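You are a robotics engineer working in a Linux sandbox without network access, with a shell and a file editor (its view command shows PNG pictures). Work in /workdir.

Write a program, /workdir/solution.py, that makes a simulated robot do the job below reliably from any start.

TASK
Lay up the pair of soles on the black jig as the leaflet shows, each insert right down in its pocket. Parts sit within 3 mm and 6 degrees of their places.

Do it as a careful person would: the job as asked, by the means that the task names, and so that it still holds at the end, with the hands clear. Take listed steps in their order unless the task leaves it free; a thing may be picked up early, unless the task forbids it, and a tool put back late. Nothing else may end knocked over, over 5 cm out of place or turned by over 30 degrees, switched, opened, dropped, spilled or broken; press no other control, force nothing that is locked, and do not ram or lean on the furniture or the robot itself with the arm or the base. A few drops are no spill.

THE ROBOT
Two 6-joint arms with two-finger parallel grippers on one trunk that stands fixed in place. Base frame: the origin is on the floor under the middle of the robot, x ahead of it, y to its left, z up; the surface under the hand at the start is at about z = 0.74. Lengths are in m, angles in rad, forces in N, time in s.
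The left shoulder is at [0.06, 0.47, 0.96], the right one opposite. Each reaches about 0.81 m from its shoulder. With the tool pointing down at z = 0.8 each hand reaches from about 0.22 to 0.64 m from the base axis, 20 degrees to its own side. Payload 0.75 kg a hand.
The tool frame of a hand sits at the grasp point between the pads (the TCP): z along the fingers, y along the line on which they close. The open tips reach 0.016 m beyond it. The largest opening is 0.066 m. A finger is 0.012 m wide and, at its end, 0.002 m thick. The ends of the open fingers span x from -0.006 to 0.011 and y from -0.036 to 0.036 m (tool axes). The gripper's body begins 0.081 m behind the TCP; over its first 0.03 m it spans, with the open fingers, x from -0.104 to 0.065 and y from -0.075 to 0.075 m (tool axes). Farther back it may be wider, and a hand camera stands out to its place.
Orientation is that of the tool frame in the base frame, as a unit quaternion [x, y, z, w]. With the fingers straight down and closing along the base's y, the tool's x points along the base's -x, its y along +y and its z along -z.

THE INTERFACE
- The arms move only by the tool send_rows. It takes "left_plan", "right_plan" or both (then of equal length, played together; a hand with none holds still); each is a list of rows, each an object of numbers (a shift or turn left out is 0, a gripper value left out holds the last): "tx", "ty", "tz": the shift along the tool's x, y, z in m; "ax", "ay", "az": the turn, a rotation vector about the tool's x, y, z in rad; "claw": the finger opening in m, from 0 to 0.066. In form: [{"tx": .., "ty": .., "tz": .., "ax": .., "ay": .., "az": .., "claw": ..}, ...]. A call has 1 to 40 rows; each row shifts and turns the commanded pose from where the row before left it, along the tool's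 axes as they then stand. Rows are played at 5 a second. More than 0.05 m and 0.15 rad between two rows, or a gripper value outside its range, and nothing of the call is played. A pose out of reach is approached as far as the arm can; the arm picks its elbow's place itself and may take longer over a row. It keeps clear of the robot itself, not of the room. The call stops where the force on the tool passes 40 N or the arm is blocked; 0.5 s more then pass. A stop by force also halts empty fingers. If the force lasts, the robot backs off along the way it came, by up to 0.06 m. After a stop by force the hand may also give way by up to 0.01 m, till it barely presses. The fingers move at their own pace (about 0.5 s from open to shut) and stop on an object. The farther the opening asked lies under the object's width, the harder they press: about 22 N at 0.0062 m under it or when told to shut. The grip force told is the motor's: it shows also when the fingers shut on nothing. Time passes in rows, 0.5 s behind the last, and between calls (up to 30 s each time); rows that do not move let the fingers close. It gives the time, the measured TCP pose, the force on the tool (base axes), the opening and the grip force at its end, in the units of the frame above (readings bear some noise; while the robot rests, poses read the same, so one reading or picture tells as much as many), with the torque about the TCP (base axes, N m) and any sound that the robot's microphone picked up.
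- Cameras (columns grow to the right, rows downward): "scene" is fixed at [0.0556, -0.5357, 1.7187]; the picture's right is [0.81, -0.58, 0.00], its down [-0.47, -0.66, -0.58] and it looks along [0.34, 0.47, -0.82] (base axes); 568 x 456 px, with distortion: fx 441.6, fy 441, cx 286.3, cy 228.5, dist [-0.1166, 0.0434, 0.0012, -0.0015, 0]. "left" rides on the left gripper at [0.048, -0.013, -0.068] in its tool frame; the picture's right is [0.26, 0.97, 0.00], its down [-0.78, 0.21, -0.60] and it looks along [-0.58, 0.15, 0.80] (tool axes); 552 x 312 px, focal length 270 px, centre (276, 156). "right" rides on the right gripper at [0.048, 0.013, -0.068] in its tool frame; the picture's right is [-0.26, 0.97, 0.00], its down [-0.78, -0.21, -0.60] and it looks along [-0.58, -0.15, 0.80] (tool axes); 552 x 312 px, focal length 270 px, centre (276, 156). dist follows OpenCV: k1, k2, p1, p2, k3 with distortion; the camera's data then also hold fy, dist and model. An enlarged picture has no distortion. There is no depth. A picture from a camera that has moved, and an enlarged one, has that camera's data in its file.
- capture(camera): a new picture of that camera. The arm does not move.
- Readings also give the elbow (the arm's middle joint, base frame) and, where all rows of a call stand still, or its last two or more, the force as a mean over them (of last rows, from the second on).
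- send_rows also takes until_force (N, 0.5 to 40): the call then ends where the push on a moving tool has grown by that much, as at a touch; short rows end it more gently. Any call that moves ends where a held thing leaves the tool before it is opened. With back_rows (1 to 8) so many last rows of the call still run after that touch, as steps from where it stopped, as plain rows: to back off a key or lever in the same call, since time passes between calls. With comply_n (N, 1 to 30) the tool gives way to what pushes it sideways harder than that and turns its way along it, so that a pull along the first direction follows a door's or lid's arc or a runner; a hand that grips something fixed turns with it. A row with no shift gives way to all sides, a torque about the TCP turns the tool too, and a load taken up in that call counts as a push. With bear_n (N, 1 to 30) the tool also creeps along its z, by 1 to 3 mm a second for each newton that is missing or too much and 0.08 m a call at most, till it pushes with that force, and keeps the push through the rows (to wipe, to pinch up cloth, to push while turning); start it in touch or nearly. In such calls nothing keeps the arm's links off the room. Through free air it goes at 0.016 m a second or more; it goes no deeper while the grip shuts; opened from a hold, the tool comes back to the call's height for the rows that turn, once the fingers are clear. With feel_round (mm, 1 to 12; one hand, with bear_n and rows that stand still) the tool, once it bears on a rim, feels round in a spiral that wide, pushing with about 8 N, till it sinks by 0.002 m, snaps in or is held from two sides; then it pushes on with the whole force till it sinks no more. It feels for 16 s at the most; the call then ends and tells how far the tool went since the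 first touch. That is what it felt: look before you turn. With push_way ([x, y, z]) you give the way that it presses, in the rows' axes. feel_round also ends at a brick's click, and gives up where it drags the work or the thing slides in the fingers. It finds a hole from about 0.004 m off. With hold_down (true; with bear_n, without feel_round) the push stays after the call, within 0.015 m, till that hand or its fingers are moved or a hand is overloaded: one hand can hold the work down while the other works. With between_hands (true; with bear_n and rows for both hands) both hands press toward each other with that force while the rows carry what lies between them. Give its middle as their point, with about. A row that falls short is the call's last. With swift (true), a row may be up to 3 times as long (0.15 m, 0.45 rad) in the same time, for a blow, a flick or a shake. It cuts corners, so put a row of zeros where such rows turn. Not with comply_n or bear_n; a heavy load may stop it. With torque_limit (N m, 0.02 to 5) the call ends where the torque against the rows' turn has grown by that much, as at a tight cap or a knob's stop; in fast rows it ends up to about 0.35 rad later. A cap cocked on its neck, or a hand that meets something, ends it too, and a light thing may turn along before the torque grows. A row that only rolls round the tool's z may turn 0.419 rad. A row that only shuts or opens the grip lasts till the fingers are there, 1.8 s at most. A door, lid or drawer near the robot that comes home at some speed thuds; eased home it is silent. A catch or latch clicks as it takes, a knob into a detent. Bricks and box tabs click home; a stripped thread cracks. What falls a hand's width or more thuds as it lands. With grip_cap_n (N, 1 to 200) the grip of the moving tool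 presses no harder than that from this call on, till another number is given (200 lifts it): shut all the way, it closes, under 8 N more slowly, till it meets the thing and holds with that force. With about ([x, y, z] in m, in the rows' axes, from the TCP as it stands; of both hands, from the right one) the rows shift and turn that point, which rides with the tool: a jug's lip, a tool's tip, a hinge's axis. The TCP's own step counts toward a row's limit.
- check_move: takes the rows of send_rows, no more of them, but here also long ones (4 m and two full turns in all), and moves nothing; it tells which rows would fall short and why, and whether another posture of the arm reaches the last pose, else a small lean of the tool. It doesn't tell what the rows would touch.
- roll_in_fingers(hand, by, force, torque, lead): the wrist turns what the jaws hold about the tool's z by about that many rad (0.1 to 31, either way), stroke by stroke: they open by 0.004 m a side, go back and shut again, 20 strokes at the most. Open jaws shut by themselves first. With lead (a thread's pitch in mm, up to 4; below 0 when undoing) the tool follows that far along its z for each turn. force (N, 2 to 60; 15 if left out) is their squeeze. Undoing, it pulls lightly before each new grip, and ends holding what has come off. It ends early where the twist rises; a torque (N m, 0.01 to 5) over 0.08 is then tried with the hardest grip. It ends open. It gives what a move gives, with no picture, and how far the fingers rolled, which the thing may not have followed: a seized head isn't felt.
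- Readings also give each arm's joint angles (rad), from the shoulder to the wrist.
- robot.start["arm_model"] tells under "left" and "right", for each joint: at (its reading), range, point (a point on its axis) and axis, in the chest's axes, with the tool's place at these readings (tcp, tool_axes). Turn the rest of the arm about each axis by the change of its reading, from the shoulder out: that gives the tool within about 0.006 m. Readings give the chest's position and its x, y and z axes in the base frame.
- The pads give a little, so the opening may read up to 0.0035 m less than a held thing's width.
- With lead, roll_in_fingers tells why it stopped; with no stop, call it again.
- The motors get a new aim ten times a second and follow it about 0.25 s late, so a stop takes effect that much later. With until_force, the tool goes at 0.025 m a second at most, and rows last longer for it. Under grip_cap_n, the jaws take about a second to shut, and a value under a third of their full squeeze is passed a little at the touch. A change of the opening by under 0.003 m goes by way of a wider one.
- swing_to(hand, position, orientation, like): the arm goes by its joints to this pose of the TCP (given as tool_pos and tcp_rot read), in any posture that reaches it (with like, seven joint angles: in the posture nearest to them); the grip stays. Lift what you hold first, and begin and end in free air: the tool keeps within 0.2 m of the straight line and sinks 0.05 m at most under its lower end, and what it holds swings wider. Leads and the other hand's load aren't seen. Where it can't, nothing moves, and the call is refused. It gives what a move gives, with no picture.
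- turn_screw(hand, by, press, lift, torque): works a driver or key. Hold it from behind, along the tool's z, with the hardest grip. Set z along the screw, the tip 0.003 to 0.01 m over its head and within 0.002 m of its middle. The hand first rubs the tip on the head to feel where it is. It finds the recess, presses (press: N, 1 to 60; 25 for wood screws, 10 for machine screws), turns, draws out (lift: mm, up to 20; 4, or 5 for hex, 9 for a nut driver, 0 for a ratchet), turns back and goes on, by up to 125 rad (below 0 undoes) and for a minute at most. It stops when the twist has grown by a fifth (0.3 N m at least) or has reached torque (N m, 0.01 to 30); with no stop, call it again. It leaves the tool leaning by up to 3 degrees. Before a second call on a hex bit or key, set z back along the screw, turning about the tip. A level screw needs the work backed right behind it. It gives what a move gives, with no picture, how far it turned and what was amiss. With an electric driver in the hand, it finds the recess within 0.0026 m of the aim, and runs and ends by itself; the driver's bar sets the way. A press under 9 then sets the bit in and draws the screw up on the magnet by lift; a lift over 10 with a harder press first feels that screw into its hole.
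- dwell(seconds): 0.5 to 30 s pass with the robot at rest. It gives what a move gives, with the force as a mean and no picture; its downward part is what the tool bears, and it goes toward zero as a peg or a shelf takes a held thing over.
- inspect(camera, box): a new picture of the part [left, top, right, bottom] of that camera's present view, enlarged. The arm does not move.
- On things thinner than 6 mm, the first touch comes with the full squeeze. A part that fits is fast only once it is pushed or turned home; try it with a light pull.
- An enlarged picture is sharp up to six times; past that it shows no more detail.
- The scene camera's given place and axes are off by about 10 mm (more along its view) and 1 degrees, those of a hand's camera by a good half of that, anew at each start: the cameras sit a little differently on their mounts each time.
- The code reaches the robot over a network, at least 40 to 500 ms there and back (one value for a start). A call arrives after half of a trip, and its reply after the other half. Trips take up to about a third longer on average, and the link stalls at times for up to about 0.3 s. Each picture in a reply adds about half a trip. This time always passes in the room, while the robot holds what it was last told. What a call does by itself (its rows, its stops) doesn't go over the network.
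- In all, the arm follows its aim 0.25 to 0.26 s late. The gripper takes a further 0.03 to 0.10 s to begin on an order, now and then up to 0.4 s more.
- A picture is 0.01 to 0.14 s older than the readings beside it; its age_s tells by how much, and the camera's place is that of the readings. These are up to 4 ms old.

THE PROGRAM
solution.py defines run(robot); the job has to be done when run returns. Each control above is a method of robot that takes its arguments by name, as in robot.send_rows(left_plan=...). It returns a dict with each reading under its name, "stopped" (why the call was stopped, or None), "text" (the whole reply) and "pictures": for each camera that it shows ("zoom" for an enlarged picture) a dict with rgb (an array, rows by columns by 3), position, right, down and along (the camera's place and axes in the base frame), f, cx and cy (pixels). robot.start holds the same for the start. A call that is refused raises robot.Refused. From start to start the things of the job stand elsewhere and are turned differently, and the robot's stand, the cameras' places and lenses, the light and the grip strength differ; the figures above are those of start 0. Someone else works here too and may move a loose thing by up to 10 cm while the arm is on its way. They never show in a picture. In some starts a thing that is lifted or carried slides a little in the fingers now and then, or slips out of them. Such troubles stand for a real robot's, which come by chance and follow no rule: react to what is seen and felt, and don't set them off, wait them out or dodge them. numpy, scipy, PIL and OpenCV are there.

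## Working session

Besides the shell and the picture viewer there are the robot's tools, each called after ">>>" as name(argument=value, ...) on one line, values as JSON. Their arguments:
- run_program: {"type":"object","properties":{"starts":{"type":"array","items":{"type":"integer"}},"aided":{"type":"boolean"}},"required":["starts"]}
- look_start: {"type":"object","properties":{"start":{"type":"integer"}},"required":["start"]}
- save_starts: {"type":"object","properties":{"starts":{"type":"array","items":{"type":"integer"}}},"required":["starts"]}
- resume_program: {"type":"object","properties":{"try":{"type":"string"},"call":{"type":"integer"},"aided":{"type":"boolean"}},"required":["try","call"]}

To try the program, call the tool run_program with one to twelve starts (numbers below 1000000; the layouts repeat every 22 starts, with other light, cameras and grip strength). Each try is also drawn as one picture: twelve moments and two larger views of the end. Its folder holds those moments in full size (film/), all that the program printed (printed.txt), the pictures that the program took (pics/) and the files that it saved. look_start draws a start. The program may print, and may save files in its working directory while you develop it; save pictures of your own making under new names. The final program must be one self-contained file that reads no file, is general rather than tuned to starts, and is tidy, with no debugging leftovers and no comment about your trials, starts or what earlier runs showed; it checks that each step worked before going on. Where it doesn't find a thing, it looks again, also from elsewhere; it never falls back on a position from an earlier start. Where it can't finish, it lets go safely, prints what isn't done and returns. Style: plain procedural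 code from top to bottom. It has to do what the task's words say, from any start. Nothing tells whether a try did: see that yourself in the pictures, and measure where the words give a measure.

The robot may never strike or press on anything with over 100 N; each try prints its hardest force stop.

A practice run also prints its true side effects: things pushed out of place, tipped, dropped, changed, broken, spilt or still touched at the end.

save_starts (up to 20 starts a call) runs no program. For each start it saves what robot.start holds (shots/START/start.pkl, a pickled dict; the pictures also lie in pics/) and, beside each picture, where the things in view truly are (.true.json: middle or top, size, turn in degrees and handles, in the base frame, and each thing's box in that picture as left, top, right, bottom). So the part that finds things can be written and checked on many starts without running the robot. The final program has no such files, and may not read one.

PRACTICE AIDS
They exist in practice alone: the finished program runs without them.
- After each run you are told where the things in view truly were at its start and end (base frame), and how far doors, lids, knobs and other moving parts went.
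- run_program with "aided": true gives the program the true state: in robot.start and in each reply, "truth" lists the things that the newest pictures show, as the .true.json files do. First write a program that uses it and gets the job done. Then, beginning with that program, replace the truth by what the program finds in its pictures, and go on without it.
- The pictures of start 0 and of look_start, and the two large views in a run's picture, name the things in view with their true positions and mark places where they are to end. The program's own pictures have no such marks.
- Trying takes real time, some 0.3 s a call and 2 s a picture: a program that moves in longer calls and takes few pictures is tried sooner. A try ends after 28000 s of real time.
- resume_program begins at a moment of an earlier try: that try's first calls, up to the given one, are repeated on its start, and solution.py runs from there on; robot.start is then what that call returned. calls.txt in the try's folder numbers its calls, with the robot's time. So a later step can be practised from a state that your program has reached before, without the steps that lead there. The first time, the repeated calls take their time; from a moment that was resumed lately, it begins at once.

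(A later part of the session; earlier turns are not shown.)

```bash
cd /workdir && cat src/b_arm.py src/c_vision.py
```

```text
# ---------------------------------------------------------------- the arms
# Joints: waist, shoulder, elbow, forearm roll, wrist pitch, wrist roll; all are zero with
# the arm stretched out ahead. "joints" are the angles as the robot reads them.

UPPER_ARM, FOREARM, WRIST = 0.3059, 0.3, 0.1997
LOWEST = np.array((-2.2, -2.6, 0.42, -2.4, 0.22, -3.02))
HIGHEST = np.array((2.2, -0.18, 2.6, 2.4, 2.12, 3.02))
WRIST_TO_TOOL = pose((WRIST, 0, 0)) @ spin(1, np.pi / 2)
OPEN = 0.066
# An arm's errors: joint offsets, sag under gravity, joint gains, and shifts and turns of the
# camera on the hand and of the arm against the bench.
OFFSET, SAG, GAIN, MOUNT, STAND = (slice(i, i + 6) for i in range(0, 30, 6))
ERROR_SPREAD = np.repeat((0.04, 0.002, 0.008, 0.006, 0.008, 0.012, 0.012, 1e-4),
                         (6, 6, 6, 3, 3, 3, 2, 1))
BENCH_MIDDLE = pose((0.5, 0, TABLE))

arms = {}
world = {}


def links(hand, joints):
    """The frames of the six joints and of the tool."""
    frame, frames = pose(arms[hand]["shoulder"]), []
    for i, (axis, reach) in enumerate(zip((2, 1, 1, 0, 1, 0), (0, 0, UPPER_ARM, 0, FOREARM, 0))):
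        frame = frame @ pose((reach, 0, 0)) @ spin(axis, joints[..., i])
        frames.append(frame)
    return frames + [frame @ WRIST_TO_TOOL]


def joint_angles(hand, tool):
    """Inverse kinematics. Out of reach, the elbow comes out straight."""
    wrist = tool[..., :3, 3] - WRIST * tool[..., :3, 2] - arms[hand]["shoulder"]
    waist = np.arctan2(wrist[..., 1], wrist[..., 0])
    cosine = (length(wrist) ** 2 - UPPER_ARM ** 2 - FOREARM ** 2) / (2 * UPPER_ARM * FOREARM)
    elbow = np.arccos(np.clip(cosine, -1, 1))
    shoulder = -np.arctan2(wrist[..., 2], length(wrist[..., :2])) - np.arctan2(
        FOREARM * np.sin(elbow), UPPER_ARM + FOREARM * np.cos(elbow))
    rest = spin(1, -shoulder - elbow) @ spin(2, -waist) @ tool @ inverse(WRIST_TO_TOOL)
    return np.stack([waist, shoulder, elbow, np.arctan2(rest[..., 1, 0], -rest[..., 2, 0]),
                     np.arccos(np.clip(rest[..., 0, 0], -1, 1)),
                     np.arctan2(rest[..., 0, 1], rest[..., 0, 2])], axis=-1)


def joint_errors(hand, joints, errors):
    """How far the joints truly stand from their readings."""
    frames = links(hand, joints)
    weights = ((1, 8, (0.21, 0, 0, 1)), (3, 7, (0.19, 0, 0, 1)), (6, 9, (-0.015, 0, -0.1, 1)))
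    torque = np.zeros(np.shape(joints))
    for i, axis in enumerate((2, 1, 1, 0, 1, 0)):
        for link, weight, middle in weights:
            if link >= i:
                lever = (frames[link] @ middle - frames[i][..., 3])[..., :3]
                torque[..., i] += np.sum(
                    frames[i][..., :3, axis] * np.cross(lever, (0, 0, -weight)), axis=-1)
    usual = (-1.6 * arms[hand]["shoulder"][1], -0.7, 0.9, 0, 1.1, 0)
    return errors[OFFSET] + errors[SAG] * torque + errors[GAIN] * (joints - usual)


def stand(errors):
    return BENCH_MIDDLE @ pose(errors[STAND][:3], errors[STAND][3:]) @ inverse(BENCH_MIDDLE)


def tool_pose(hand, joints=None, errors=None):
    """Where the tool truly is."""
    joints = arms[hand]["joints"] if joints is None else joints
    errors = arms[hand]["errors"] if errors is None else errors
    return stand(errors) @ links(hand, joints + joint_errors(hand, joints, errors))[-1]


def camera_pose(hand, joints, errors=None):
    errors = arms[hand]["errors"] if errors is None else errors
    return tool_pose(hand, joints, errors) @ camera_mount(hand, errors)


def camera_mount(hand, errors):
    return arms[hand]["mount"] @ pose(errors[MOUNT][:3], errors[MOUNT][3:])


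def joints_for(hand, tool, exact=True):
    """The readings at which the tool truly has this pose."""
    errors = arms[hand]["errors"]
    true = joint_angles(hand, inverse(stand(errors)) @ tool)
    joints = true - errors[OFFSET]
    for _ in range(2 * exact):
        joints = true - joint_errors(hand, joints, errors)
    joints[..., 2] = np.where(true[..., 2] > 0.3, joints[..., 2], 0)
    return wrapped(joints)


def allowed(joints, margin=0):
    return np.all((joints > LOWEST + margin) & (joints < HIGHEST - margin), axis=-1)


def pointing(heading, lean, camera_ahead):
    """Fingers that point down and lean toward a heading, closing across it."""
    return spin(2, heading) @ spin(1, np.pi - lean) @ spin(2, np.pi * camera_ahead)


def frame_of(axes, position):
    matrix = pose(position)
    matrix[:3, :3] = Rotation.from_matrix(np.transpose(axes)).as_matrix()
    return matrix


def given_camera(shot):
    return frame_of([shot["right"], shot["down"], shot["along"]], shot["position"])


def set_up_arms(robot):
    world["robot"] = robot
    chest = np.round(robot.start["chest position"], 3)
    for hand in HANDS:
        model = robot.start["arm_model"][hand]
        tool = frame_of(model["tool_axes"], chest + model["tcp"])
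        arms[hand] = {"shoulder": chest + model["point"][1], "errors": np.zeros(30),
                      "mount": inverse(tool) @ given_camera(robot.start["pictures"][hand]),
                      "width": robot.start[hand + "_width"], "load": None}
        arms[hand]["joints"] = arms[hand]["aim"] = joint_angles(hand, tool)


def send(hand, rows, **options):
    """Play rows and note where the hand has got to. Tells whether they all ran."""
    arm = arms[hand]
    reply = world["robot"].send_rows(**{hand + "_plan": rows}, **options)
    tool = pose(reply[hand + "_tool_pos"], Rotation.from_quat(reply[hand + "_tcp_rot"]).as_rotvec())
    arm["joints"], arm["width"] = joint_angles(hand, tool), reply[hand + "_width"]
    ran = not reply["stopped"] and "short" not in reply["text"]
    if not ran:
        arm["aim"] = arm["joints"]
    return ran


def move(hand, legs, rest=4, claw=None, **options):
    """Follow legs of (joint waypoints, share of full speed), then rest for some rows."""
    arm = arms[hand]
    aims = [arm["aim"]]
    for waypoints, pace in legs:
        path = np.concatenate([np.linspace(a, b, 12)
                               for a, b in zip([aims[-1], *waypoints], waypoints)])
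        tools = links(hand, path)[-1]
        steps = between(tools[:-1], tools[1:])
        rows = np.max([length(steps[:, :3]) / 0.044, length(steps[:, 3:]) / 0.135,
                       np.abs(np.diff(path, axis=0)).max(axis=1) / 0.2], axis=0)
        run = np.r_[0, np.cumsum(rows / pace + 1e-9)]
        stops = np.linspace(0, run[-1], int(np.ceil(run[-1])) + 1)[1:]
        aims.extend(interpolate.interp1d(run, path, axis=0)(stops))
    aims.extend([aims[-1]] * rest)
    tools = links(hand, np.array(aims))[-1]
    rows = [dict(zip(("tx", "ty", "tz", "ax", "ay", "az"), step.tolist()))
            for step in between(tools[:-1], tools[1:])]
    if claw is not None:
        rows[0]["claw"] = float(claw)
    arm["aim"] = aims[-1]
    return all(send(hand, rows[i:i + 40], **options) for i in range(0, len(rows), 40))


# ---------------------------------------------------------------- seeing

# Cross sections of a finger: tool z, least and greatest x, inner and outer y from the pad.
FINGER = MM * np.array([(15.5, -1.5, 9, 0, 2), (-42, -15.5, 25, 3.5, 17),
                        (-50, -17, 31.5, 8, 24), (-66, -20, 31.5, 8, 26)])
# How far a pose may differ from the expected one: shifts and turns in the thing's own axes.
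LYING = np.array((0.02, 0.02, 0.001, 0.005, 0.005, 0.3))
ANYHOW = np.array((0.03, 0.03, 0.03, 0.15, 0.15, 0.3))


def finger_corners(width):
    """Corners by finger and cross section, in the tool frame."""
    return np.array([[[(x, side * (width / 2 + y), z) for x in (x0, x1) for y in (y0, y1)]
                      for z, x0, x1, y0, y1 in FINGER] for side in (-1, 1)])


def photo(hand):
    arm = arms[hand]
    shot = world["robot"].capture(camera=hand)["pictures"][hand]
    arm["joints"] = joint_angles(hand, given_camera(shot) @ inverse(arm["mount"]))
    return {"hand": hand, "joints": arm["joints"], "width": arm["width"], "rgb": shot["rgb"],
            "focus": shot["f"], "middle": np.array((shot["cx"], shot["cy"])) - 0.5}


def camera_of(picture):
    errors = arms[picture["hand"]]["errors"]
    if picture.get("errors") is not errors:
        picture.update(errors=errors, camera=camera_pose(picture["hand"], picture["joints"]))
    return picture["camera"]


def project(picture, points):
    """Pixels of points that are given in the camera's frame."""
    depth = np.maximum(points[..., 2:], 1e-3)
    return points[..., :2] / depth * picture["focus"] + picture["middle"]


def sample(image, pixels):
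    pixels = np.clip(pixels, -9, 9999).astype(np.float32)
    return cv2.remap(image.astype(np.float32), pixels, None, cv2.INTER_LINEAR)


def clear_view(picture):
    """Mask of what neither the fingers nor what they hold hide."""
    hand = picture["hand"]
    hidden = np.zeros(picture["rgb"].shape[:2], np.uint8)
    to_camera = inverse(camera_mount(hand, arms[hand]["errors"]))
    for finger in apply(to_camera, finger_corners(picture["width"])):
        for first, second in zip(finger, finger[1:]):
            corners = np.vstack([first, second])
            points = np.linspace(corners[:, None], corners[None], 12).reshape(-1, 3)
            points = points[points[:, 2] > 4 * MM]
            if len(points):
                cv2.fillConvexPoly(hidden, cv2.convexHull(np.int32(project(picture, points))), 1)
    for thing, place in picture.get("covers", ()):
        for share in (0, 0.5, 1):
            points = np.c_[thing["outline"], share * thing["height"]]
            pixels = project(picture, apply(inverse(camera_of(picture)) @ place, points))
            cv2.fillPoly(hidden, [np.int32(pixels)], 1)
    hidden[[0, -1]] = hidden[:, [0, -1]] = 1
    return 1 - cv2.dilate(hidden, cv2.getStructuringElement(cv2.MORPH_ELLIPSE, (9, 9)))


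def match_edges(thing, in_camera, picture, mask, reach):
    """Look for each edge point within some pixels across the edge.

    Returns the points, their pixels as found, the ways across, and which of them are in
    view and which were found."""
    top, bottom = (project(picture, apply(in_camera, thing[key])) for key in ("top", "bottom"))
    ahead = thing["top"] + 1e-4 * np.cross((0, 0, 1), thing["out"])
    across = (project(picture, apply(in_camera, ahead)) - top)[:, ::-1] * (-1, 1)
    across /= length(across)[:, None] + 1e-12
    lower = np.sum((bottom - top) * across, axis=1, keepdims=True) > 0
    points, pixels = np.where(lower, thing["bottom"], thing["top"]), np.where(lower, bottom, top)

    offsets = np.arange(-reach - 4, reach + 4.1, 0.5)
    strip = pixels[:, None] + offsets[:, None] * across[:, None]
    profile = np.einsum("ijk,ik->ij", sample(picture["rgb"], strip), thing["colour"])
    step = -2 * ndimage.gaussian_filter1d(profile, 1.5, order=1)
    crest = -8 * ndimage.gaussian_filter1d(profile, 2.5, order=2)
    free = sample(mask, strip)[:, 7:-7] > 0.5
    strength, offsets = np.where(thing["line"][:, None], crest, step)[:, 7:-7], offsets[7:-7]
    before, here, after = strength[:, :-2], strength[:, 1:-1], strength[:, 2:]
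    peaks = (here >= before) & (here > after) & free[:, 1:-1] & (here > 2.5)
    liking = peaks * here * (1 - 0.6 * (offsets[1:-1] / reach) ** 2)
    best = np.arange(len(points)), liking.argmax(axis=1)
    bend = np.minimum(before[best] - 2 * here[best] + after[best], -1e-6)
    shift = offsets[1:-1][best[1]] + 0.25 * np.clip((before[best] - after[best]) / bend, -1, 1)
    in_view = free[:, len(offsets) // 2] & (apply(in_camera, points)[:, 2] > 0.02)
    return points, pixels + shift[:, None] * across, across, in_view, in_view & peaks[best]


def track(thing, expected, spread, pictures, reaches=(10, 6, 4, 2.5, 2)):
    """Fit a thing's pose to its edges in pictures.

    Returns the pose, the share of its edges in view that fit, how much of the thing was
    in view (1 for all of it in one picture), and the matches of the last picture."""
    place = expected
    views = [(each, inverse(camera_of(each)), clear_view(each)) for each in pictures]
    for reach in reaches:
        found = [match_edges(thing, to_camera @ place, picture, mask, reach)
                 for picture, to_camera, mask in views]
        for _ in range(3):
            slopes, misses = [np.diag(1 / spread)], [between(expected, place) / spread]
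            fitting = 0
            for (picture, to_camera, _), (points, pixels, across, _, good) in zip(views, found):
                points, pixels, across = points[good], pixels[good], across[good]
                seen = apply(to_camera @ place, points)
                miss = np.sum((project(picture, seen) - pixels) * across, axis=1)
                way = np.c_[across, -np.sum(across * seen[:, :2], axis=1) / seen[:, 2]]
                way = way * picture["focus"] / seen[:, 2:] @ (to_camera @ place)[:3, :3]
                weight = 1 / np.hypot(1, 4 * miss / reach)
                slopes.append(np.c_[way, np.cross(points, way)] * weight[:, None])
                misses.append(miss * weight)
                close = np.abs(miss) < 1.2
                fitting += close.sum()
            step = -np.linalg.lstsq(np.vstack(slopes), np.concatenate(misses), rcond=None)[0]
            place = place @ pose(step[:3], step[3:])
    in_view = sum(each[3].sum() for each in found)
    return {"pose": place, "fit": fitting / max(in_view, 1), "seen": in_view / len(thing["top"]),
            "matches": (points[close], pixels[close], across[close])}


def top_view(picture, box, height, cell):
    """The picture laid on a level plane (rows along x), and where it shows that plane."""
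    x, y = np.meshgrid(np.arange(box[0], box[1], cell), np.arange(box[2], box[3], cell),
                       indexing="ij")
    points = apply(inverse(camera_of(picture)), np.dstack([x, y, np.full_like(x, height)]))
    pixels = project(picture, points)
    steep = length(points) < 1.9 * (camera_of(picture)[2, 3] - height)
    return sample(picture["rgb"], pixels), steep & (sample(clear_view(picture), pixels) > 0.9)


def candidates(thing, pictures, box, base, cell, count):
    """The likeliest level poses of a thing in a box (x from, x to, y from, y to)."""
    colours, which = np.unique(np.c_[thing["colour"], thing["line"]], axis=0, return_inverse=True)
    which, angles = which.ravel(), np.arange(16) * np.pi / 8
    margin = int(length(thing["top"][:, :2]).max() / cell) + 2
    wide = np.add(box, margin * cell * np.array((-1, 1, -1, 1)))
    votes, voters = 0, 0
    for picture in pictures:
        image, valid = top_view(picture, wide, base + thing["top"][:, 2].mean(), cell / 2)
        image, valid = cv2.pyrDown(image), cv2.erode(np.uint8(valid), np.ones((5, 5)))[::2, ::2]
        layers = []
        for *colour, line in colours:
            value = image @ np.float32(colour)
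            down, right = np.gradient(value)
            crest = cv2.morphologyEx(value, cv2.MORPH_TOPHAT, np.ones((3, 3)))
            for angle in angles:
                step = -down * np.cos(angle) - right * np.sin(angle)
                sharp = np.maximum(step, 0) ** 3 / (down ** 2 + right ** 2 + 1e-3)
                vote = cv2.dilate(np.float32(crest if line else sharp), np.ones((2, 2)))
                layers.append(vote / (vote + 6) * valid)
        votes, voters = votes + np.array(layers), voters + np.float32(valid)
    votes = np.where(voters > 0, votes / np.maximum(voters, 1), np.float32(0.2))

    rows, columns = np.subtract(voters.shape, 2 * margin)
    best, best_yaw = np.zeros((rows, columns), np.float32), np.zeros((rows, columns))
    picked = np.arange(0, len(which), max(1, len(which) // 48))
    for yaw in np.arange(0, 2 * np.pi / thing["turns"], max(2 / margin, 0.07)):
        points = np.int32(np.round(apply(spin(2, yaw), thing["top"][picked]) / cell)) + margin
        out = apply(spin(2, yaw), thing["out"][picked])
        layer = 16 * which[picked] + np.int32(
            np.round(np.arctan2(out[:, 1], out[:, 0]) * 8 / np.pi)) % 16
        score = sum(votes[k, i:i + rows, j:j + columns] for k, (i, j, _) in zip(layer, points))
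        best, best_yaw = np.maximum(best, score), np.where(score > best, yaw, best_yaw)
    peaks = np.argwhere(best == ndimage.maximum_filter(best, 7))
    peaks = peaks[np.argsort(-best[tuple(peaks.T)])[:count]]
    return [(best[i, j] / len(picked),
             pose((box[0] + i * cell, box[2] + j * cell, base), (0, 0, best_yaw[i, j])))
            for i, j in peaks]
```

```bash
cd /workdir && cat src/d_calib.py src/e_world.py
```

```text
# ---------------------------------------------------------------- calibrating on the jig

BENCH = (0.18, 0.8, -0.7, 0.64)


def fit_calibration(sightings):
    """Fit both arms' errors and the jig's pose to the jig's edges as they were seen."""
    def unpack(values):
        jig = pose((*values[60:62], TABLE), (0, 0, values[62]))
        return dict(zip(HANDS, values[:60].reshape(2, 30))), jig

    def misses(values):
        errors, jig = unpack(values)
        result = [values[:60] / np.tile(ERROR_SPREAD, 2)]
        for hand in HANDS:
            mine = [each for each in sightings if each[0]["hand"] == hand]
            joints = np.reshape([picture["joints"] for picture, _ in mine], (-1, 6))
            views = inverse(camera_pose(hand, joints, errors[hand])) @ jig
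            for view, (picture, (points, pixels, across)) in zip(views, mine):
                miss = np.sum((project(picture, apply(view, points)) - pixels) * across, axis=1)
                result.append(miss * np.sqrt(40 / len(miss)) / 0.5)
        return np.concatenate(result)

    start = np.r_[arms["left"]["errors"], arms["right"]["errors"],
                  world["jig"][:2, 3], yaw_of(world["jig"])]
    fit = optimize.least_squares(misses, start, method="lm", x_scale=0.01, ftol=1e-4)
    errors, world["jig"] = unpack(fit.x)
    for hand in HANDS:
        arms[hand]["errors"] = errors[hand]
    return 0.5 * np.sqrt(np.sum(fit.fun[60:] ** 2) / (40 * len(sightings)))


def sight_jig(picture, search):
    """The jig's edges in one picture, or None."""
    jig = SHAPES["jig"]
    guesses = [world["jig"]] if "jig" in world else []
    if search:
        guesses += [guess for _, guess in candidates(jig, [picture], BENCH, TABLE, 0.004, 2)]
    fits = [track(jig, guess @ spin(2, turn * np.pi), ANYHOW, [picture], (20, 14, 10, 6, 4, 2))
            for guess in guesses for turn in range(1 + search)]
    best = max(fits, key=lambda fit: fit["fit"] * (fit["seen"] > 0.3))
    return best if best["fit"] > 0.7 and best["seen"] > 0.3 else None


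def viewpoint(hand, target, distance, turn):
    """The tool poses from which the upper half of the picture shows a target."""
    sight = distance * np.array([(0, -0.2, 0.98)])
    tool = np.array(turn)
    tool[..., :3, 3] = target - apply(turn @ arms[hand]["mount"], sight)[..., 0, :]
    return tool


def jig_viewpoints(hand, count):
    """Postures that look at the jig and differ from one another as much as possible."""
    turns = np.array([pointing(heading, lean, ahead) for heading in np.arange(12) * np.pi / 6
                      for lean in (0.1, 0.35, 0.6) for ahead in (0, 1)])
    tools = np.concatenate([viewpoint(hand, apply(world["jig"], np.array([(x, y, 0)]))[0], far, turns)
                            for x in (-0.03, 0.03) for y in (-0.03, 0.03) for far in (0.17, 0.27)])
    joints = joints_for(hand, tools)
    downward = (tools @ arms[hand]["mount"])[:, 2, 2] < -0.72
    joints = joints[allowed(joints, 0.12) & downward & (tools[:, 2, 3] > TABLE + 0.085)]
    chosen = [arms[hand]["joints"]]
    for _ in range(count):
        apart = length((joints[:, None] - chosen) * (4, 3, 2, 2, 2, 0.7)).min(axis=1)
        chosen.append(joints[apart.argmax()])
    return sorted(chosen[1:], key=lambda each: each[5] * np.sign(-chosen[0][5]))


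def park(hand):
    spot = arms[hand]["shoulder"] * (1, 0.8, 1) + (0.28, 0, 0.03)
    return travel(hand, pose(spot) @ pointing(0, 0.2, 1), claw=OPEN)


def survey(hand, shift=0.0):
    """Pictures of this hand's half of the bench from above."""
    side, pictures = np.sign(arms[hand]["shoulder"][1]), []
    for x, y, heading, lean in ((0.5, 0.45, 1.75, 0.45), (0.33, 0.36, 0.15, 0.4),
                                (0.48, 0.35, 0.15, 0.4), (0.63, 0.35, 0.15, 0.5),
                                (0.64, 0.15, -0.1, 0.6), (0.48, 0.13, 0, 0.4), (0.34, 0.06, 0, 0.4)):
        target = (x + shift, side * (y - shift) - 0.03, TABLE)
        if travel(hand, viewpoint(hand, target, 0.33, pointing(side * heading, lean, 1)), OPEN):
            pictures.append(photo(hand))
    return pictures


def calibrate(hand, overview, sightings):
    """Look at the jig from many postures and fit the arm's errors. Returns the pictures."""
    close_ups = []
    for picture in overview[:-3:-1] + overview[2:3]:
        fit = sight_jig(picture, not any(each["hand"] == hand for each, _ in sightings))
        if fit:
            world.setdefault("jig", flat(fit["pose"], TABLE))
            sightings.append((picture, fit["matches"]))
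            fit_calibration(sightings)
    if "jig" not in world:
        return close_ups
    for joints in jig_viewpoints(hand, 9):
        travel(hand, tool_pose(hand, joints))
        picture = photo(hand)
        fit = sight_jig(picture, False) or sight_jig(picture, True)
        if fit:
            close_ups.append(picture)
            sightings.append((picture, fit["matches"]))
            rms = fit_calibration(sightings)
    note("calibrated", hand, len(close_ups), rms)
    return close_ups


# ---------------------------------------------------------------- where the parts are

CELL = 2 * MM
JIG_TOP = TABLE + JIG_SIZE[2]
# The robot's platform ends at FRONT and is so high; tall things stand behind BACK.
FRONT, PLATFORM, BACK = 0.2, 0.835, 0.68
# An insert's colour as a share of the table's, and how far its brightness and hue may stray.
INSERT_SHADES = {"cushion": ((0.35, 0.97, 0.56), 0.4, 0.45),
                 "shank": ((0.53, 0.57, 0.66), 0.19, 0.14),
                 "pad": ((1.15, 0.7, 0.33), 0.3, 0.35)}


def looks_of(name):
    return [SHAPES[name]] + [SHANK_ON_DARK] * (name == "shank")


def tilt_of(matrix):
    return np.arccos(np.clip(matrix[..., 2, 2], -1, 1))


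def locate(name, expected, spread, pictures, reaches=(14, 10, 6, 4, 2.5, 2)):
    """The best fit of a part near an expected pose."""
    fits = [track(thing, expected, spread, pictures, reaches) for thing in looks_of(name)]
    return max(fits, key=lambda fit: fit["fit"])


def note_table_colour(hand, pictures):
    pixels = np.vstack([image[valid] for image, valid in
                        (top_view(picture, BENCH, TABLE, 2 * CELL) for picture in pictures)])
    brightness = pixels.mean(axis=1)
    arms[hand]["table"] = np.median(pixels[brightness > 0.7 * np.percentile(brightness, 80)], axis=0)


def shades(pictures, box, height):
    """The pictures merged on a level plane, as logarithms of colour over the table's colour."""
    layers = []
    for picture in pictures:
        image, valid = top_view(picture, box, height, CELL)
        shade = np.log((image + 1) / arms[picture["hand"]]["table"])
        layers.append(np.where(valid[..., None], np.float32(shade), np.float32(9)))
    layers = np.sort(layers, axis=0)
    count = np.sum(layers < 9, axis=0, keepdims=True)
    middle = [np.take_along_axis(layers, np.maximum(count - k, 0) // 2, axis=0)[0] for k in (0, 1)]
    return np.mean(middle, axis=0), count[0, ..., 0] > 0


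def insert_candidates(name, pictures, box, base):
    """(Score, pose) of the patches that have an insert's colour and outline."""
    colour, brightness_spread, hue_spread = INSERT_SHADES[name]
    long, wide, radius, height = INSERTS[name]
    shade, seen = shades(pictures, box, base + height)
    off = shade - np.log(colour)
    like = np.exp(-0.5 * (off.mean(axis=2) / brightness_spread) ** 2
                  - 0.5 * (np.ptp(off, axis=2) / hue_spread) ** 2)
    like[~seen] = 0.5
    yaws, scores = np.arange(0, 2 * np.pi / SHAPES[name]["turns"], np.pi / 20), []
    grid = CELL * np.moveaxis(np.mgrid[-22:23, -22:23], 0, -1)
    for yaw in yaws:
        local = grid @ spin(2, yaw)[:2, :2]
        beyond = np.abs(local) - (long / 2 - radius, wide / 2 - radius)
        out = length(np.maximum(beyond, 0)) - radius
        around = (out > 2 * MM) & (out < 7 * MM)
        ends = around & (beyond[..., 0] > beyond[..., 1])
        inside, *outside = (cv2.filter2D(like, -1, mask / mask.sum()) for mask in (
            out < -2 * MM, around, ends & (local[..., 0] > 0), ends & (local[..., 0] < 0)))
        scores.append(inside - 0.5 * (outside[0] + np.max(outside, axis=0)))
    best, best_yaw = np.max(scores, axis=0), yaws[np.argmax(scores, axis=0)]
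    return [(best[i, j], pose((box[0] + i * CELL, box[2] + j * CELL, base), (0, 0, best_yaw[i, j])))
            for i, j in np.argwhere((best == ndimage.maximum_filter(best, 19)) & (best > 0.15))]


def search(name, pictures, box, base):
    """(Score, pose) of whatever looks like such a part lying at this height in a box."""
    thing, found = SHAPES[name], []
    if name in INSERTS:
        return insert_candidates(name, pictures, box, base)
    for score, guess in candidates(thing, pictures, box, base, 2 * CELL, 3):
        fits = [track(thing, guess, LYING, [picture], (5, 4, 3, 2)) for picture in pictures]
        fit = max(fits, key=lambda each: each["fit"] * min(1, each["seen"] / 0.5))
        found.append((score * fit["fit"], fit["pose"]))
    return found


def jig_box():
    x, y = world["jig"][:2, 3]
    return x - 0.17, x + 0.17, y - 0.16, y + 0.16


def cells(points):
    index = np.int32((points[..., :2] - BENCH[::2]) / CELL)
    return tuple(np.moveaxis(np.clip(index, 0, np.subtract(world["ground"].shape, 1)), -1, 0))


def filling(thing):
    """Points all over the top of a thing."""
    rim = np.c_[thing["outline"], thing["height"]]
    rim = interpolate.interp1d(range(len(rim) + 1), np.vstack([rim, rim[:1]]), axis=0)(
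        np.arange(0, len(rim), 1 / 8))
    count = int(np.abs(rim[:, 1]).max() / MM)
    return np.linspace(rim * (1, 0, 1), rim, count).reshape(-1, 3)


def lying_parts():
    return [part for part in world["parts"] if part["pose"] is not None]


def map_ground(pictures):
    """Note how high the bench is without the parts, taking what isn't bare table as raised."""
    shade, seen = shades(pictures, BENCH, TABLE)
    world["ground"] = ground = np.full(seen.shape, TABLE + 0.011)
    parts = np.zeros(seen.shape, bool)
    for part in lying_parts():
        parts[cells(apply(part["pose"], filling(SHAPES[part["name"]])))] = True
    bare = seen & (np.ptp(shade, axis=2) < 0.13) & (shade.mean(axis=2) > -0.35)
    bare = ndimage.binary_opening(bare, np.ones((5, 5))) | ndimage.binary_dilation(parts, None, 6)
    bare = ndimage.binary_closing(bare, np.ones((5, 5)))
    x = BENCH[0] + CELL * np.indices(seen.shape)[0]
    ground[bare] = TABLE
    ground[~bare & seen & (x > BACK)] = TABLE + 0.2
    ground[x < FRONT] = PLATFORM
    ground[cells(apply(world["jig"], filling(SHAPES["jig"])))] = JIG_TOP
    pin = rounded_outline(0, 0, 0, margin=5 * MM)
    for side in FEET.values():
        for middle in (RIGHT_PINS - (0, NEST_SPACING / 2)) * (1, side):
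            points = np.c_[middle + np.vstack([pin, pin / 2, pin / 9]), np.zeros(3 * len(pin))]
            ground[cells(apply(world["jig"], points))] = JIG_TOP + PIN_HEIGHT


def relief(without):
    """The heights of the bench with all the parts but one."""
    heights = world["ground"].copy()
    for part in lying_parts():
        if part is not without:
            points = apply(part["pose"], filling(SHAPES[part["name"]]))
            np.maximum.at(heights, cells(points), points[:, 2])
    return heights


def covers_point(part, point, margin=0):
    """Whether a point lies over or under a part."""
    local = apply(inverse(part["pose"]), np.array([point]))[0, :2] / MM
    outline = np.float32(SHAPES[part["name"]]["outline"] / MM)
    return cv2.pointPolygonTest(outline, tuple(local), True) > -margin / MM


def find_parts(overview, close_ups):
    """List the parts, each at the likeliest place that is left for it."""
    world["parts"] = []
    for name in list(SHAPES)[1:] + list(INSERTS):
        part = {"name": name, "pose": None, "place": None}
        world["parts"].append(part)
    for part in world["parts"]:
        name = part["name"]
        found = search(name, overview, (FRONT + 0.03, BACK + 0.06 * (name != "shank"), -0.58, 0.52), TABLE)
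        if name == "shank":
            found += search(name, overview + close_ups, jig_box(), JIG_TOP)
        part["pose"] = likeliest(part, found)


def likeliest(part, found):
    """The best of these (score, pose) that isn't some other part."""
    ranked = []
    for score, place in found:
        for other in world["parts"]:
            if other is not part and other["pose"] is not None:
                if other["name"] == part["name"] and covers_point(other, place[:3, 3], 4 * MM):
                    score = 0
                elif other["name"].endswith("outsole") and covers_point(other, place[:3, 3]):
                    score -= 0.25
        ranked.append((score, place))
    score, place = max(ranked, key=lambda each: each[0], default=(0, None))
    note("likeliest", part["name"], sorted([round(float(r[0]), 2) for r in ranked])[::-1][:3], place is not None and place[:3, 3])
    return place if score > 0.3 else None
```

```bash
cd /workdir && cat src/f_plan.py src/g_handle.py
```

```text
# ---------------------------------------------------------------- getting about

CRUISE = TABLE + 0.07
FINGERTIP = np.array((0.002, 0, 0.0155))
# Outer corners of the hand camera and of the gripper's body, in the tool frame.
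HOUSING = MM * np.array([(x, y, z) for x, half, z in (
    (67, 30, -55), (30, 75, -81), (-30, 75, -81), (-70, 25, -90), (-100, 25, -94), (-110, 25, -115))
    for y in (-half, 0, half)])


def hand_points(width):
    corners = finger_corners(width)
    tips = [corners[:, 0] + share * (corners[:, 1] - corners[:, 0])
            for share in (0, 0.07, 0.15, 0.27, 0.45, 0.7, 1)]
    return np.vstack([np.reshape(tips, (-1, 3)), corners[:, 2:].reshape(-1, 3), HOUSING])


def body_points(hand):
    """Points of the hand and of what it holds."""
    points, load = hand_points(OPEN), arms[hand]["load"]
    if load is None:
        return points
    outline = SHAPES[load["name"]]["outline"][::4]
    return np.vstack([points, apply(inverse(load["grip"]), np.c_[outline, np.zeros(len(outline))])])


def nearest_joints(hand, tool, near):
    """Allowed joints that come closest to a pose without a full turn of the wrist."""
    return np.clip(near + wrapped(joints_for(hand, tool) - near), LOWEST - 0.08, HIGHEST + 0.08)


def slopes(hand, joints):
    """How the tool shifts and turns with each joint."""
    frames = links(hand, joints)
    axes = np.stack([frames[i][..., :3, axis] for i, axis in enumerate((2, 1, 1, 0, 1, 0))], -1)
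    levers = np.stack([(frames[-1] - frame)[..., :3, 3] for frame in frames[:-1]], -1)
    return np.cross(axes, levers, axis=-2), axes


def route(hand, start, goal):
    """Joint waypoints above all that lies about, clear of the leaflet, with a load kept level."""
    share = np.linspace(0, 1, 17)[:, None]
    path = straight = start + share * (goal - start)
    first, last = tool_pose(hand, np.array([start, goal]))
    places = first[:3, 3] + share * (last - first)[:3, 3]
    body, load = body_points(hand), arms[hand]["load"]
    back = np.maximum(np.maximum(apply(first, body)[:, 0].max() - 0.15 * share[:, 0], BACK),
                      apply(last, body)[:, 0].max() - 0.15 * (1 - share[:, 0]))
    for turn in range(14):
        tools = tool_pose(hand, path)
        points = apply(tools, body)
        if turn > 2:
            floor = np.where(points[..., 0] < FRONT + 0.02, PLATFORM + 0.035, CRUISE)
            places[:, 2] += 0.7 * np.maximum(floor - points[..., 2], 0).max(axis=1)
            places[:, 0] -= 0.7 * np.maximum(points[..., 0].max(axis=1) - back, 0)
        shifts, turns = slopes(hand, path)
        rows, misses = [shifts / 0.01, np.tile(np.eye(6) / 0.4, (len(path), 1, 1))], [
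            (places - tools[:, :3, 3]) / 0.01, (straight - path) / 0.4]
        if load:
            up = tools[:, :3, :3] @ load["grip"][2, :3]
            rows.append(turns[:, :2] / 0.15)
            misses.append(np.cross(up, (0, 0, 1))[:, :2] / 0.15)
        step = np.linalg.pinv(np.hstack(rows)) @ np.hstack(misses)[..., None]
        bend = path - straight + np.clip(0.7 * step[..., 0], -0.2, 0.2)
        bend[[0, -1]] = 0
        bend[:, 3:] = ndimage.gaussian_filter1d(bend[:, 3:], 0.8, axis=0, mode="nearest")
        path = np.clip(straight + bend, np.minimum(LOWEST, straight), np.maximum(HIGHEST, straight))
    return [*path[1:-1], goal]


def column(hand, joints):
    """Joint waypoints from a posture straight up to the height for travel."""
    tool = tool_pose(hand, joints)
    rise = CRUISE - apply(tool, body_points(hand))[:, 2].min()
    return [nearest_joints(hand, raised(tool, height), joints)
            for height in np.linspace(0, max(rise, 0), 4)]


def travel(hand, tool, claw=None):
    """Go up, over and down to a pose. Tells whether the hand got there."""
    arm, goal = arms[hand], joints_for(hand, tool)
    if not allowed(goal, -0.08):
        note("not allowed", hand, goal)
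        return False
    up, down = column(hand, arm["aim"]), column(hand, goal)[::-1]
    legs = [(up, 0.5), (route(hand, up[-1], down[0]), 0.8 if arm["load"] else 1), (down, 0.4)]
    return move(hand, legs, rest=2, claw=claw)


def glide(hand, tool, pace=0.25, trim=1.0, **options):
    """Go a short way straight, making up for so much of the joints' present lag."""
    arm = arms[hand]
    aim = nearest_joints(hand, tool, arm["joints"]) + trim * (arm["aim"] - arm["joints"])
    return move(hand, [([aim], pace)], rest=2, **options)


def rise(hand, height, shift=(0, 0), **options):
    """Lift the hand; the shoulder goes first, since friction holds it back the longest."""
    arm = arms[hand]
    ahead = np.array((0, -0.022, 0, 0, 0, 0))
    tool = tool_pose(hand)
    path = [nearest_joints(hand, pose((*aside, up)) @ tool, arm["joints"]) + ahead for aside, up in (
        ((0, 0), 4 * MM), ((0, 0), min(height, 0.025)), (shift, height))]
    return move(hand, [(path[:1], 0.2), (path[1:], 0.4)], rest=2, **options)


# ---------------------------------------------------------------- choosing grips

LEANS = (-0.15, 0.1, 0.3, 0.42, 0.52, 0.61, 0.7)
# How high above a part's underside the fingertips take it.
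TIP_HEIGHT = {"outsole": 4 * MM, "midsole": 10 * MM, "cushion": 5.5 * MM,
              "shank": 2.3 * MM, "pad": 4 * MM}


def kind_of(name):
    return name.split()[-1]


def grips_of(name):
    """All grips on a part: the hand, the tool's pose in the part's frame, the width, a cost."""
    kind = kind_of(name)
    if kind == "cushion":
        holds = [((0, 0), 0, 0)]
    elif kind == "shank":
        holds = [((x * MM, 0), 0, abs(x) / 10) for x in (0, -7, 7, -15, 15)]
    elif kind == "pad":
        holds = [((0, 0), np.radians(angle), cost) for angle, cost in (
            (0, 0), (90, 0), (28, 0.6), (152, 0.6), (45, 1), (135, 1), (60, 1.2), (120, 1.2))]
    else:
        side = FEET[name.split()[0]]
        holds = [((-31.8 * MM, -7.8 * MM * side), turn - 0.037 * side, 0) for turn in (0, np.pi)]
    grips = []
    for (middle, heading, cost), lean, hand in itertools.product(holds, LEANS, HANDS):
        tool = pointing(heading, lean, True)
        tool[:3, 3] = (*middle, TIP_HEIGHT[kind] + 3.5 * MM * abs(lean)) - tool[:3, :3] @ FINGERTIP
        outline = (SHAPES[name]["outline"] - middle) @ spin(2, heading)[:2, :2]
        width = np.ptp(outline[np.abs(outline[:, 0]) < 5 * MM, 1])
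        grips.append({"hand": hand, "tool": tool, "width": width,
                      "cost": cost + 2.5 * (lean - 0.42) ** 2 + 3 * max(lean - 0.55, 0)})
    return grips


def opening(grip):
    return min(grip["width"] + 10 * MM, OPEN)


def alike(name, places):
    """All the poses in which a part looks as it does in these."""
    turns = SHAPES[name]["turns"]
    return places[..., None, :, :] @ spin(2, np.arange(turns) * 2 * np.pi / turns)


def grip_costs(grip, places, heights):
    """How awkward a grip is on a part in these poses; infinite where it can't be had."""
    hand, tools = grip["hand"], places.reshape(-1, 4, 4) @ grip["tool"]
    joints = joints_for(hand, np.array([tools, raised(tools, 0.07)]), exact=False)
    room = np.minimum(joints - LOWEST, HIGHEST - joints).min(axis=0)
    costs = np.sum(np.maximum(1 - room / (0.1, 0.1, 0.3, 0.2, 0.3, 0.15), 0) ** 2, axis=1) * 3
    costs[room.min(axis=1) < 0] = np.inf
    if heights is not None:
        possible = np.isfinite(costs)
        points = apply(tools[possible], hand_points(opening(grip)))
        margins = np.where(np.arange(points.shape[1]) < 56, 0.5 * MM, 6 * MM)
        overlap = (heights[cells(points)] + margins - points[..., 2]).max(axis=1, initial=0)
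        costs[possible] += np.minimum(overlap, 0.012) / MM * 1.5
    return costs.reshape(places.shape[:-2])


def free_spots(name, heights, on_jig):
    """Poses in which a part can be laid down clear of everything."""
    thing, small = SHAPES[name], name in INSERTS
    yaws = np.arange(0, 2 * np.pi / thing["turns"] - 0.01, np.pi / 12)
    outline = thing["outline"][::3]
    margin = 25 * MM if small else 7 * MM
    grown = outline + margin * normals(outline)
    points = np.vstack([np.c_[grown * share, 0 * grown[:, 0]] for share in (1, 0.7, 0.3)])
    spots = []
    for level, box, step in [(TABLE, (0.29, 0.63, -0.5, 0.45), 0.03)] + [
            (JIG_TOP, jig_box(), 0.02 if small else 0.01)] * on_jig:
        bearing = np.abs(heights - level) < MM
        clear = ndimage.binary_erosion(heights < level + MM, iterations=2)
        for x, y in itertools.product(np.arange(*box[:2], step), np.arange(*box[2:], step)):
            if bearing[cells(np.array((x, y)))]:
                places = pose((x, y, level)) @ spin(2, yaws)
                under = cells(apply(places, points))
                spots.extend(places[clear[under].all(axis=1) & (bearing[under].mean(axis=1) > 0.85)])
    return np.reshape(spots, (-1, 4, 4))


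def plan(part, target, set_aside=False):
    """The next carry toward a target: grip, where it takes the part and where it leaves it.

    Where no grip serves at both ends, the part is laid down on the way and taken anew."""
    name, grips = part["name"], grips_of(part["name"])
    heights = relief(part)
    wider = ndimage.maximum_filter(heights, 3)
    starts, ends = alike(name, part["pose"]), alike(name, target)
    taking = np.array([grip_costs(grip, starts, wider) for grip in grips])
    leaving = np.array([grip_costs(grip, ends, None) + grip["cost"] for grip in grips])
    to_go = leaving.min(axis=1)
    totals = taking.min(axis=1) + to_go + (np.inf if set_aside else 0)
    best = totals.argmin()
    end = ends[leaving[best].argmin()], True
    if totals[best] > 4:
        places = free_spots(name, heights, on_jig=not set_aside)
        spots = alike(name, places)
        at_spots = np.array([grip_costs(grip, spots, wider) + grip["cost"] / 2 for grip in grips])
        there = at_spots.min(axis=2)
        detour = 4 + 3 * (length(places[:, :2, 3] - part["pose"][:2, 3])
                          + length(places[:, :2, 3] - target[:2, 3]))
        for _ in range(2):
            by_spot = there + (there + to_go[:, None]).min(axis=0) + detour
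            to_go = np.minimum(to_go, by_spot.min(axis=1, initial=np.inf))
        by_spot += taking.min(axis=1)[:, None]
        if by_spot.min(initial=np.inf) < totals[best]:
            best, spot = np.unravel_index(by_spot.argmin(), by_spot.shape)
            totals[best], end = by_spot.min(), (spots[spot, at_spots[best, spot].argmin()], False)
    note("plan", name, grips[best]["hand"], f"cost {totals[best]:.1f} take {taking[best].min():.1f} lean {np.arccos(-grips[best]['tool'][2, 2]):.2f}", end[1], end[0][:3, 3], round(yaw_of(end[0]), 2))
    if np.isfinite(totals[best]):
        return grips[best], starts[taking[best].argmin()], *end


def seat_of(name, foot):
    """Where a part belongs, on what has been laid before it."""
    kind, side = kind_of(name), FEET[foot]
    below = {"outsole": None, "midsole": "outsole"}.get(kind, "midsole")
    base = [part for part in world["parts"] if part["name"] == f"{foot} {below}"]
    if kind == "outsole":
        return None, pose((0, -side * NEST_SPACING / 2, JIG_SIZE[2]))
    if kind == "midsole":
        return base[0], pose((0, 0, OUTSOLE_FLOOR))
    return base[0], pose(POCKETS[kind] * (1, side, 1))


# ---------------------------------------------------------------- taking and laying parts

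# How far over its seat a part's underside first meets the pins or the rim of its recess.
ENTRY = {"outsole": 10 * MM, "midsole": 13 * MM, "cushion": 11.2 * MM,
         "shank": 6.4 * MM, "pad": 8.6 * MM}
# How high the pins' foot or the rim lies over the seat where the fingers come down.
LEDGE = {"outsole": 0, "midsole": 10.6 * MM, "cushion": 10.6 * MM,
         "shank": 5.2 * MM, "pad": 7.9 * MM}
HELD = np.array((0.005, 0.005, 0.002, 0.03, 0.1, 0.1))
SETTLED = np.array((0.003, 0.003, 0.0015, 0.006, 0.006, 0.02))


def aside(hand, tool, distance):
    """A level shift across the fingers, toward the hand's shoulder."""
    across = tool[:2, 1] / length(tool[:2, 1])
    return distance * across * np.sign(across @ (arms[hand]["shoulder"] - tool[:3, 3])[:2])


def look_at(part, pictures, expected):
    """Where a part lies, seen from close by, or None."""
    name = part["name"]
    fit = locate(name, expected, ANYHOW, pictures)
    if fit["fit"] > 0.4 and tilt_of(fit["pose"]) < 0.1:
        level = locate(name, flat(fit["pose"], fit["pose"][2, 3]), LYING * (1, 1, 5, 0.2, 0.2, 1),
                       pictures, (4, 2.5, 2))
        fit = level if level["fit"] > fit["fit"] - 0.05 else fit
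    note("  look", name, len(pictures), f"fit {fit['fit']:.2f} seen {fit['seen']:.2f}", between(expected, fit["pose"]) * 1000)
    return fit["pose"] if fit["fit"] > 0.55 and fit["seen"] > 0.25 else None


def take(part, grip, place):
    """Look at a part, grip it and lift it. Tells whether the hand holds it."""
    hand, arm = grip["hand"], arms[grip["hand"]]
    tool = place @ grip["tool"]
    if not travel(hand, pose((*aside(hand, tool, 0.03), 0.085)) @ tool, OPEN):
        return False
    world["tag"] = "take far"
    pictures = [photo(hand)]
    seen = look_at(part, pictures, place)
    if seen is None:
        return look_for(part, hand, pictures) and False
    part["pose"] = seen
    glide(hand, raised(flat_like(seen, place) @ grip["tool"], 0.04), 0.5, trim=0)
    world["tag"] = "take near"
    pictures.append(photo(hand))
    seen = look_at(part, pictures, seen)
    if seen is None:
        return look_for(part, hand, pictures[1:]) and False
    part["pose"], tool = seen, seen @ grip["tool"]
    glide(hand, raised(tool, 0.016), claw=opening(grip))
    glide(hand, raised(tool, 0.005), 0.2)
    glide(hand, tool, 0.15)
    miss = tool_pose(hand)[:3, 3] - tool[:3, 3]
    if miss[2] > 1.2 * MM:
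        glide(hand, tool, 0.15)
        miss = tool_pose(hand)[:3, 3] - tool[:3, 3]
    if length(miss) > 3 * MM:
        note("  blocked", miss * 1000)
        rise(hand, 0.04)
        return False
    send(hand, [{"claw": 0.0}, {"tx": 0.0}])
    arm["load"] = {"name": part["name"], "grip": inverse(seen) @ tool_pose(hand),
                   "width": grip["width"]}
    note("  gripped", miss * 1000, f"width {arm['width']*1000:.1f} of {grip['width']*1000:.1f}")
    if holds(hand):
        rise(hand, 0.03)
    return holds(hand) or let_go(hand)


def flat_like(seen, place):
    """The place moved to where a part was seen, keeping its height and slope."""
    turn = spin(2, yaw_of(seen) - yaw_of(place))
    return pose((*seen[:2, 3], place[2, 3])) @ turn @ pose(-place[:3, 3]) @ place


def holds(hand):
    return abs(arms[hand]["width"] - arms[hand]["load"]["width"] + 2 * MM) < 5 * MM


def let_go(hand, shift=(0, 0)):
    """Open the fingers a little and draw the hand up."""
    arm = arms[hand]
    send(hand, [{"claw": float(min(arm["load"]["width"] + 10 * MM, OPEN))}, {"tx": 0.0}])
    arm["load"] = None
    rise(hand, 0.035)
    return False


def weigh_grip(hand, picture):
    """Measure how the part sits in the fingers."""
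    load = arms[hand]["load"]
    tool = tool_pose(hand, picture["joints"])
    expected = tool @ inverse(load["grip"])
    fit = locate(load["name"], expected, HELD, [picture], (20, 14, 10, 6, 4, 2.5, 2))
    note("  held", f"fit {fit['fit']:.2f} seen {fit['seen']:.2f}", between(expected, fit["pose"]) * 1000)
    if fit["fit"] > 0.5:
        load["grip"] = inverse(fit["pose"]) @ tool
    return fit["fit"] > 0.5


def held_pose(hand, joints=None):
    return tool_pose(hand, joints) @ inverse(arms[hand]["load"]["grip"])


def lay_down(part, hand, spot):
    """Carry the part to a free spot and leave it there."""
    load = arms[hand]["load"]
    travel(hand, raised(spot, 0.035) @ load["grip"])
    if not holds(hand):
        return let_go(hand)
    world["tag"] = "lay"
    weigh_grip(hand, photo(hand))
    for height in (0.014, 0.004, -0.001):
        glide(hand, raised(spot, height) @ load["grip"], 0.2)
    part["pose"] = flat(held_pose(hand), spot[2, 3])
    let_go(hand)
    return True


def open_pockets(foot):
    filled = [part["name"] for part in world["parts"] if part["place"] == foot]
    return [kind for kind in POCKETS if kind not in filled]


def seat_seen(name, foot, pictures):
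    """Where a part belongs, measured in pictures of what lies under it."""
    base, offset = seat_of(name, foot)
    thing, expected = (SHAPES[base["name"]], base["pose"]) if base else (SHAPES["jig"], world["jig"])
    if name in INSERTS:
        thing = midsole_shape(foot, open_pockets(foot))
    fit = track(thing, expected, SETTLED, pictures, (8, 5, 3, 2))
    note("  seat", f"fit {fit['fit']:.2f} seen {fit['seen']:.2f}", between(expected @ offset, fit["pose"] @ offset) * 1000)
    if base and fit["fit"] > 0.6:
        base["pose"] = fit["pose"]
    return (fit["pose"] if fit["fit"] > 0.5 else expected) @ offset


def nearest_alike(name, place, near):
    """Of the poses in which a part looks as it does in this one, the nearest to another."""
    if name == "cushion":
        return place @ spin(2, yaw_of(inverse(place) @ near))
    options = alike(name, place)
    return options[length(between(near, options)[:, 3:]).argmin()]


def insert(part, hand, foot, seat):
    """Carry the part over its seat, line it up by sight, lower it in and let go."""
    name, kind, load = part["name"], kind_of(part["name"]), arms[hand]["load"]
    tool, pictures = raised(seat, ENTRY[kind]) @ load["grip"], []
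    travel(hand, pose((*aside(hand, tool, 0.04 if name in INSERTS else 0.06), 0.05)) @ tool)
    for height in (0.025, 0.012):
        if not holds(hand):
            return let_go(hand)
        world["tag"] = "insert"
        pictures.append(photo(hand))
        weigh_grip(hand, pictures[-1])
        pictures[-1]["covers"] = [(SHAPES[name], held_pose(hand))]
        seat = nearest_alike(name, seat_seen(name, foot, pictures), seat)
        glide(hand, raised(seat, ENTRY[kind] + height) @ load["grip"], 0.3, trim=height < 0.02)
    tips = apply(load["grip"], finger_corners(arms[hand]["width"])[:, 0])[..., 2].min()
    depth = max(LEDGE[kind] - tips, 0)
    for attempt in range(4):
        for height in (0.006, 0.0025):
            glide(hand, raised(seat, ENTRY[kind] + height) @ load["grip"], 0.15)
        note("  over", between(seat, held_pose(hand)) * 1000)
        glide(hand, raised(seat, ENTRY[kind] - 0.001) @ load["grip"], 0.1)
        note("  entry", between(seat, held_pose(hand)) * 1000)
        for _ in range(2):
            glide(hand, raised(seat, depth - 0.0005) @ load["grip"], 0.1)
            off = between(seat, held_pose(hand))
            note("  in", off * 1000, f"depth {depth*1000:.1f} tips {tips*1000:.1f}")
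            if off[2] < depth + 1.0 * MM:
                break
        if off[2] < depth + 1.5 * MM or attempt == 3:
            break
        rise(hand, 0.022)
        glide(hand, raised(seat, ENTRY[kind] + 0.012) @ load["grip"], 0.2, trim=0)
    part["pose"] = seat
    let_go(hand)
    return True


def look_for(part, hand, pictures):
    x, y = part["pose"][:2, 3]
    part["pose"] = likeliest(part, search(part["name"], pictures, (x - 0.13, x + 0.13, y - 0.13, y + 0.13), TABLE))
    return part["pose"] is not None
```

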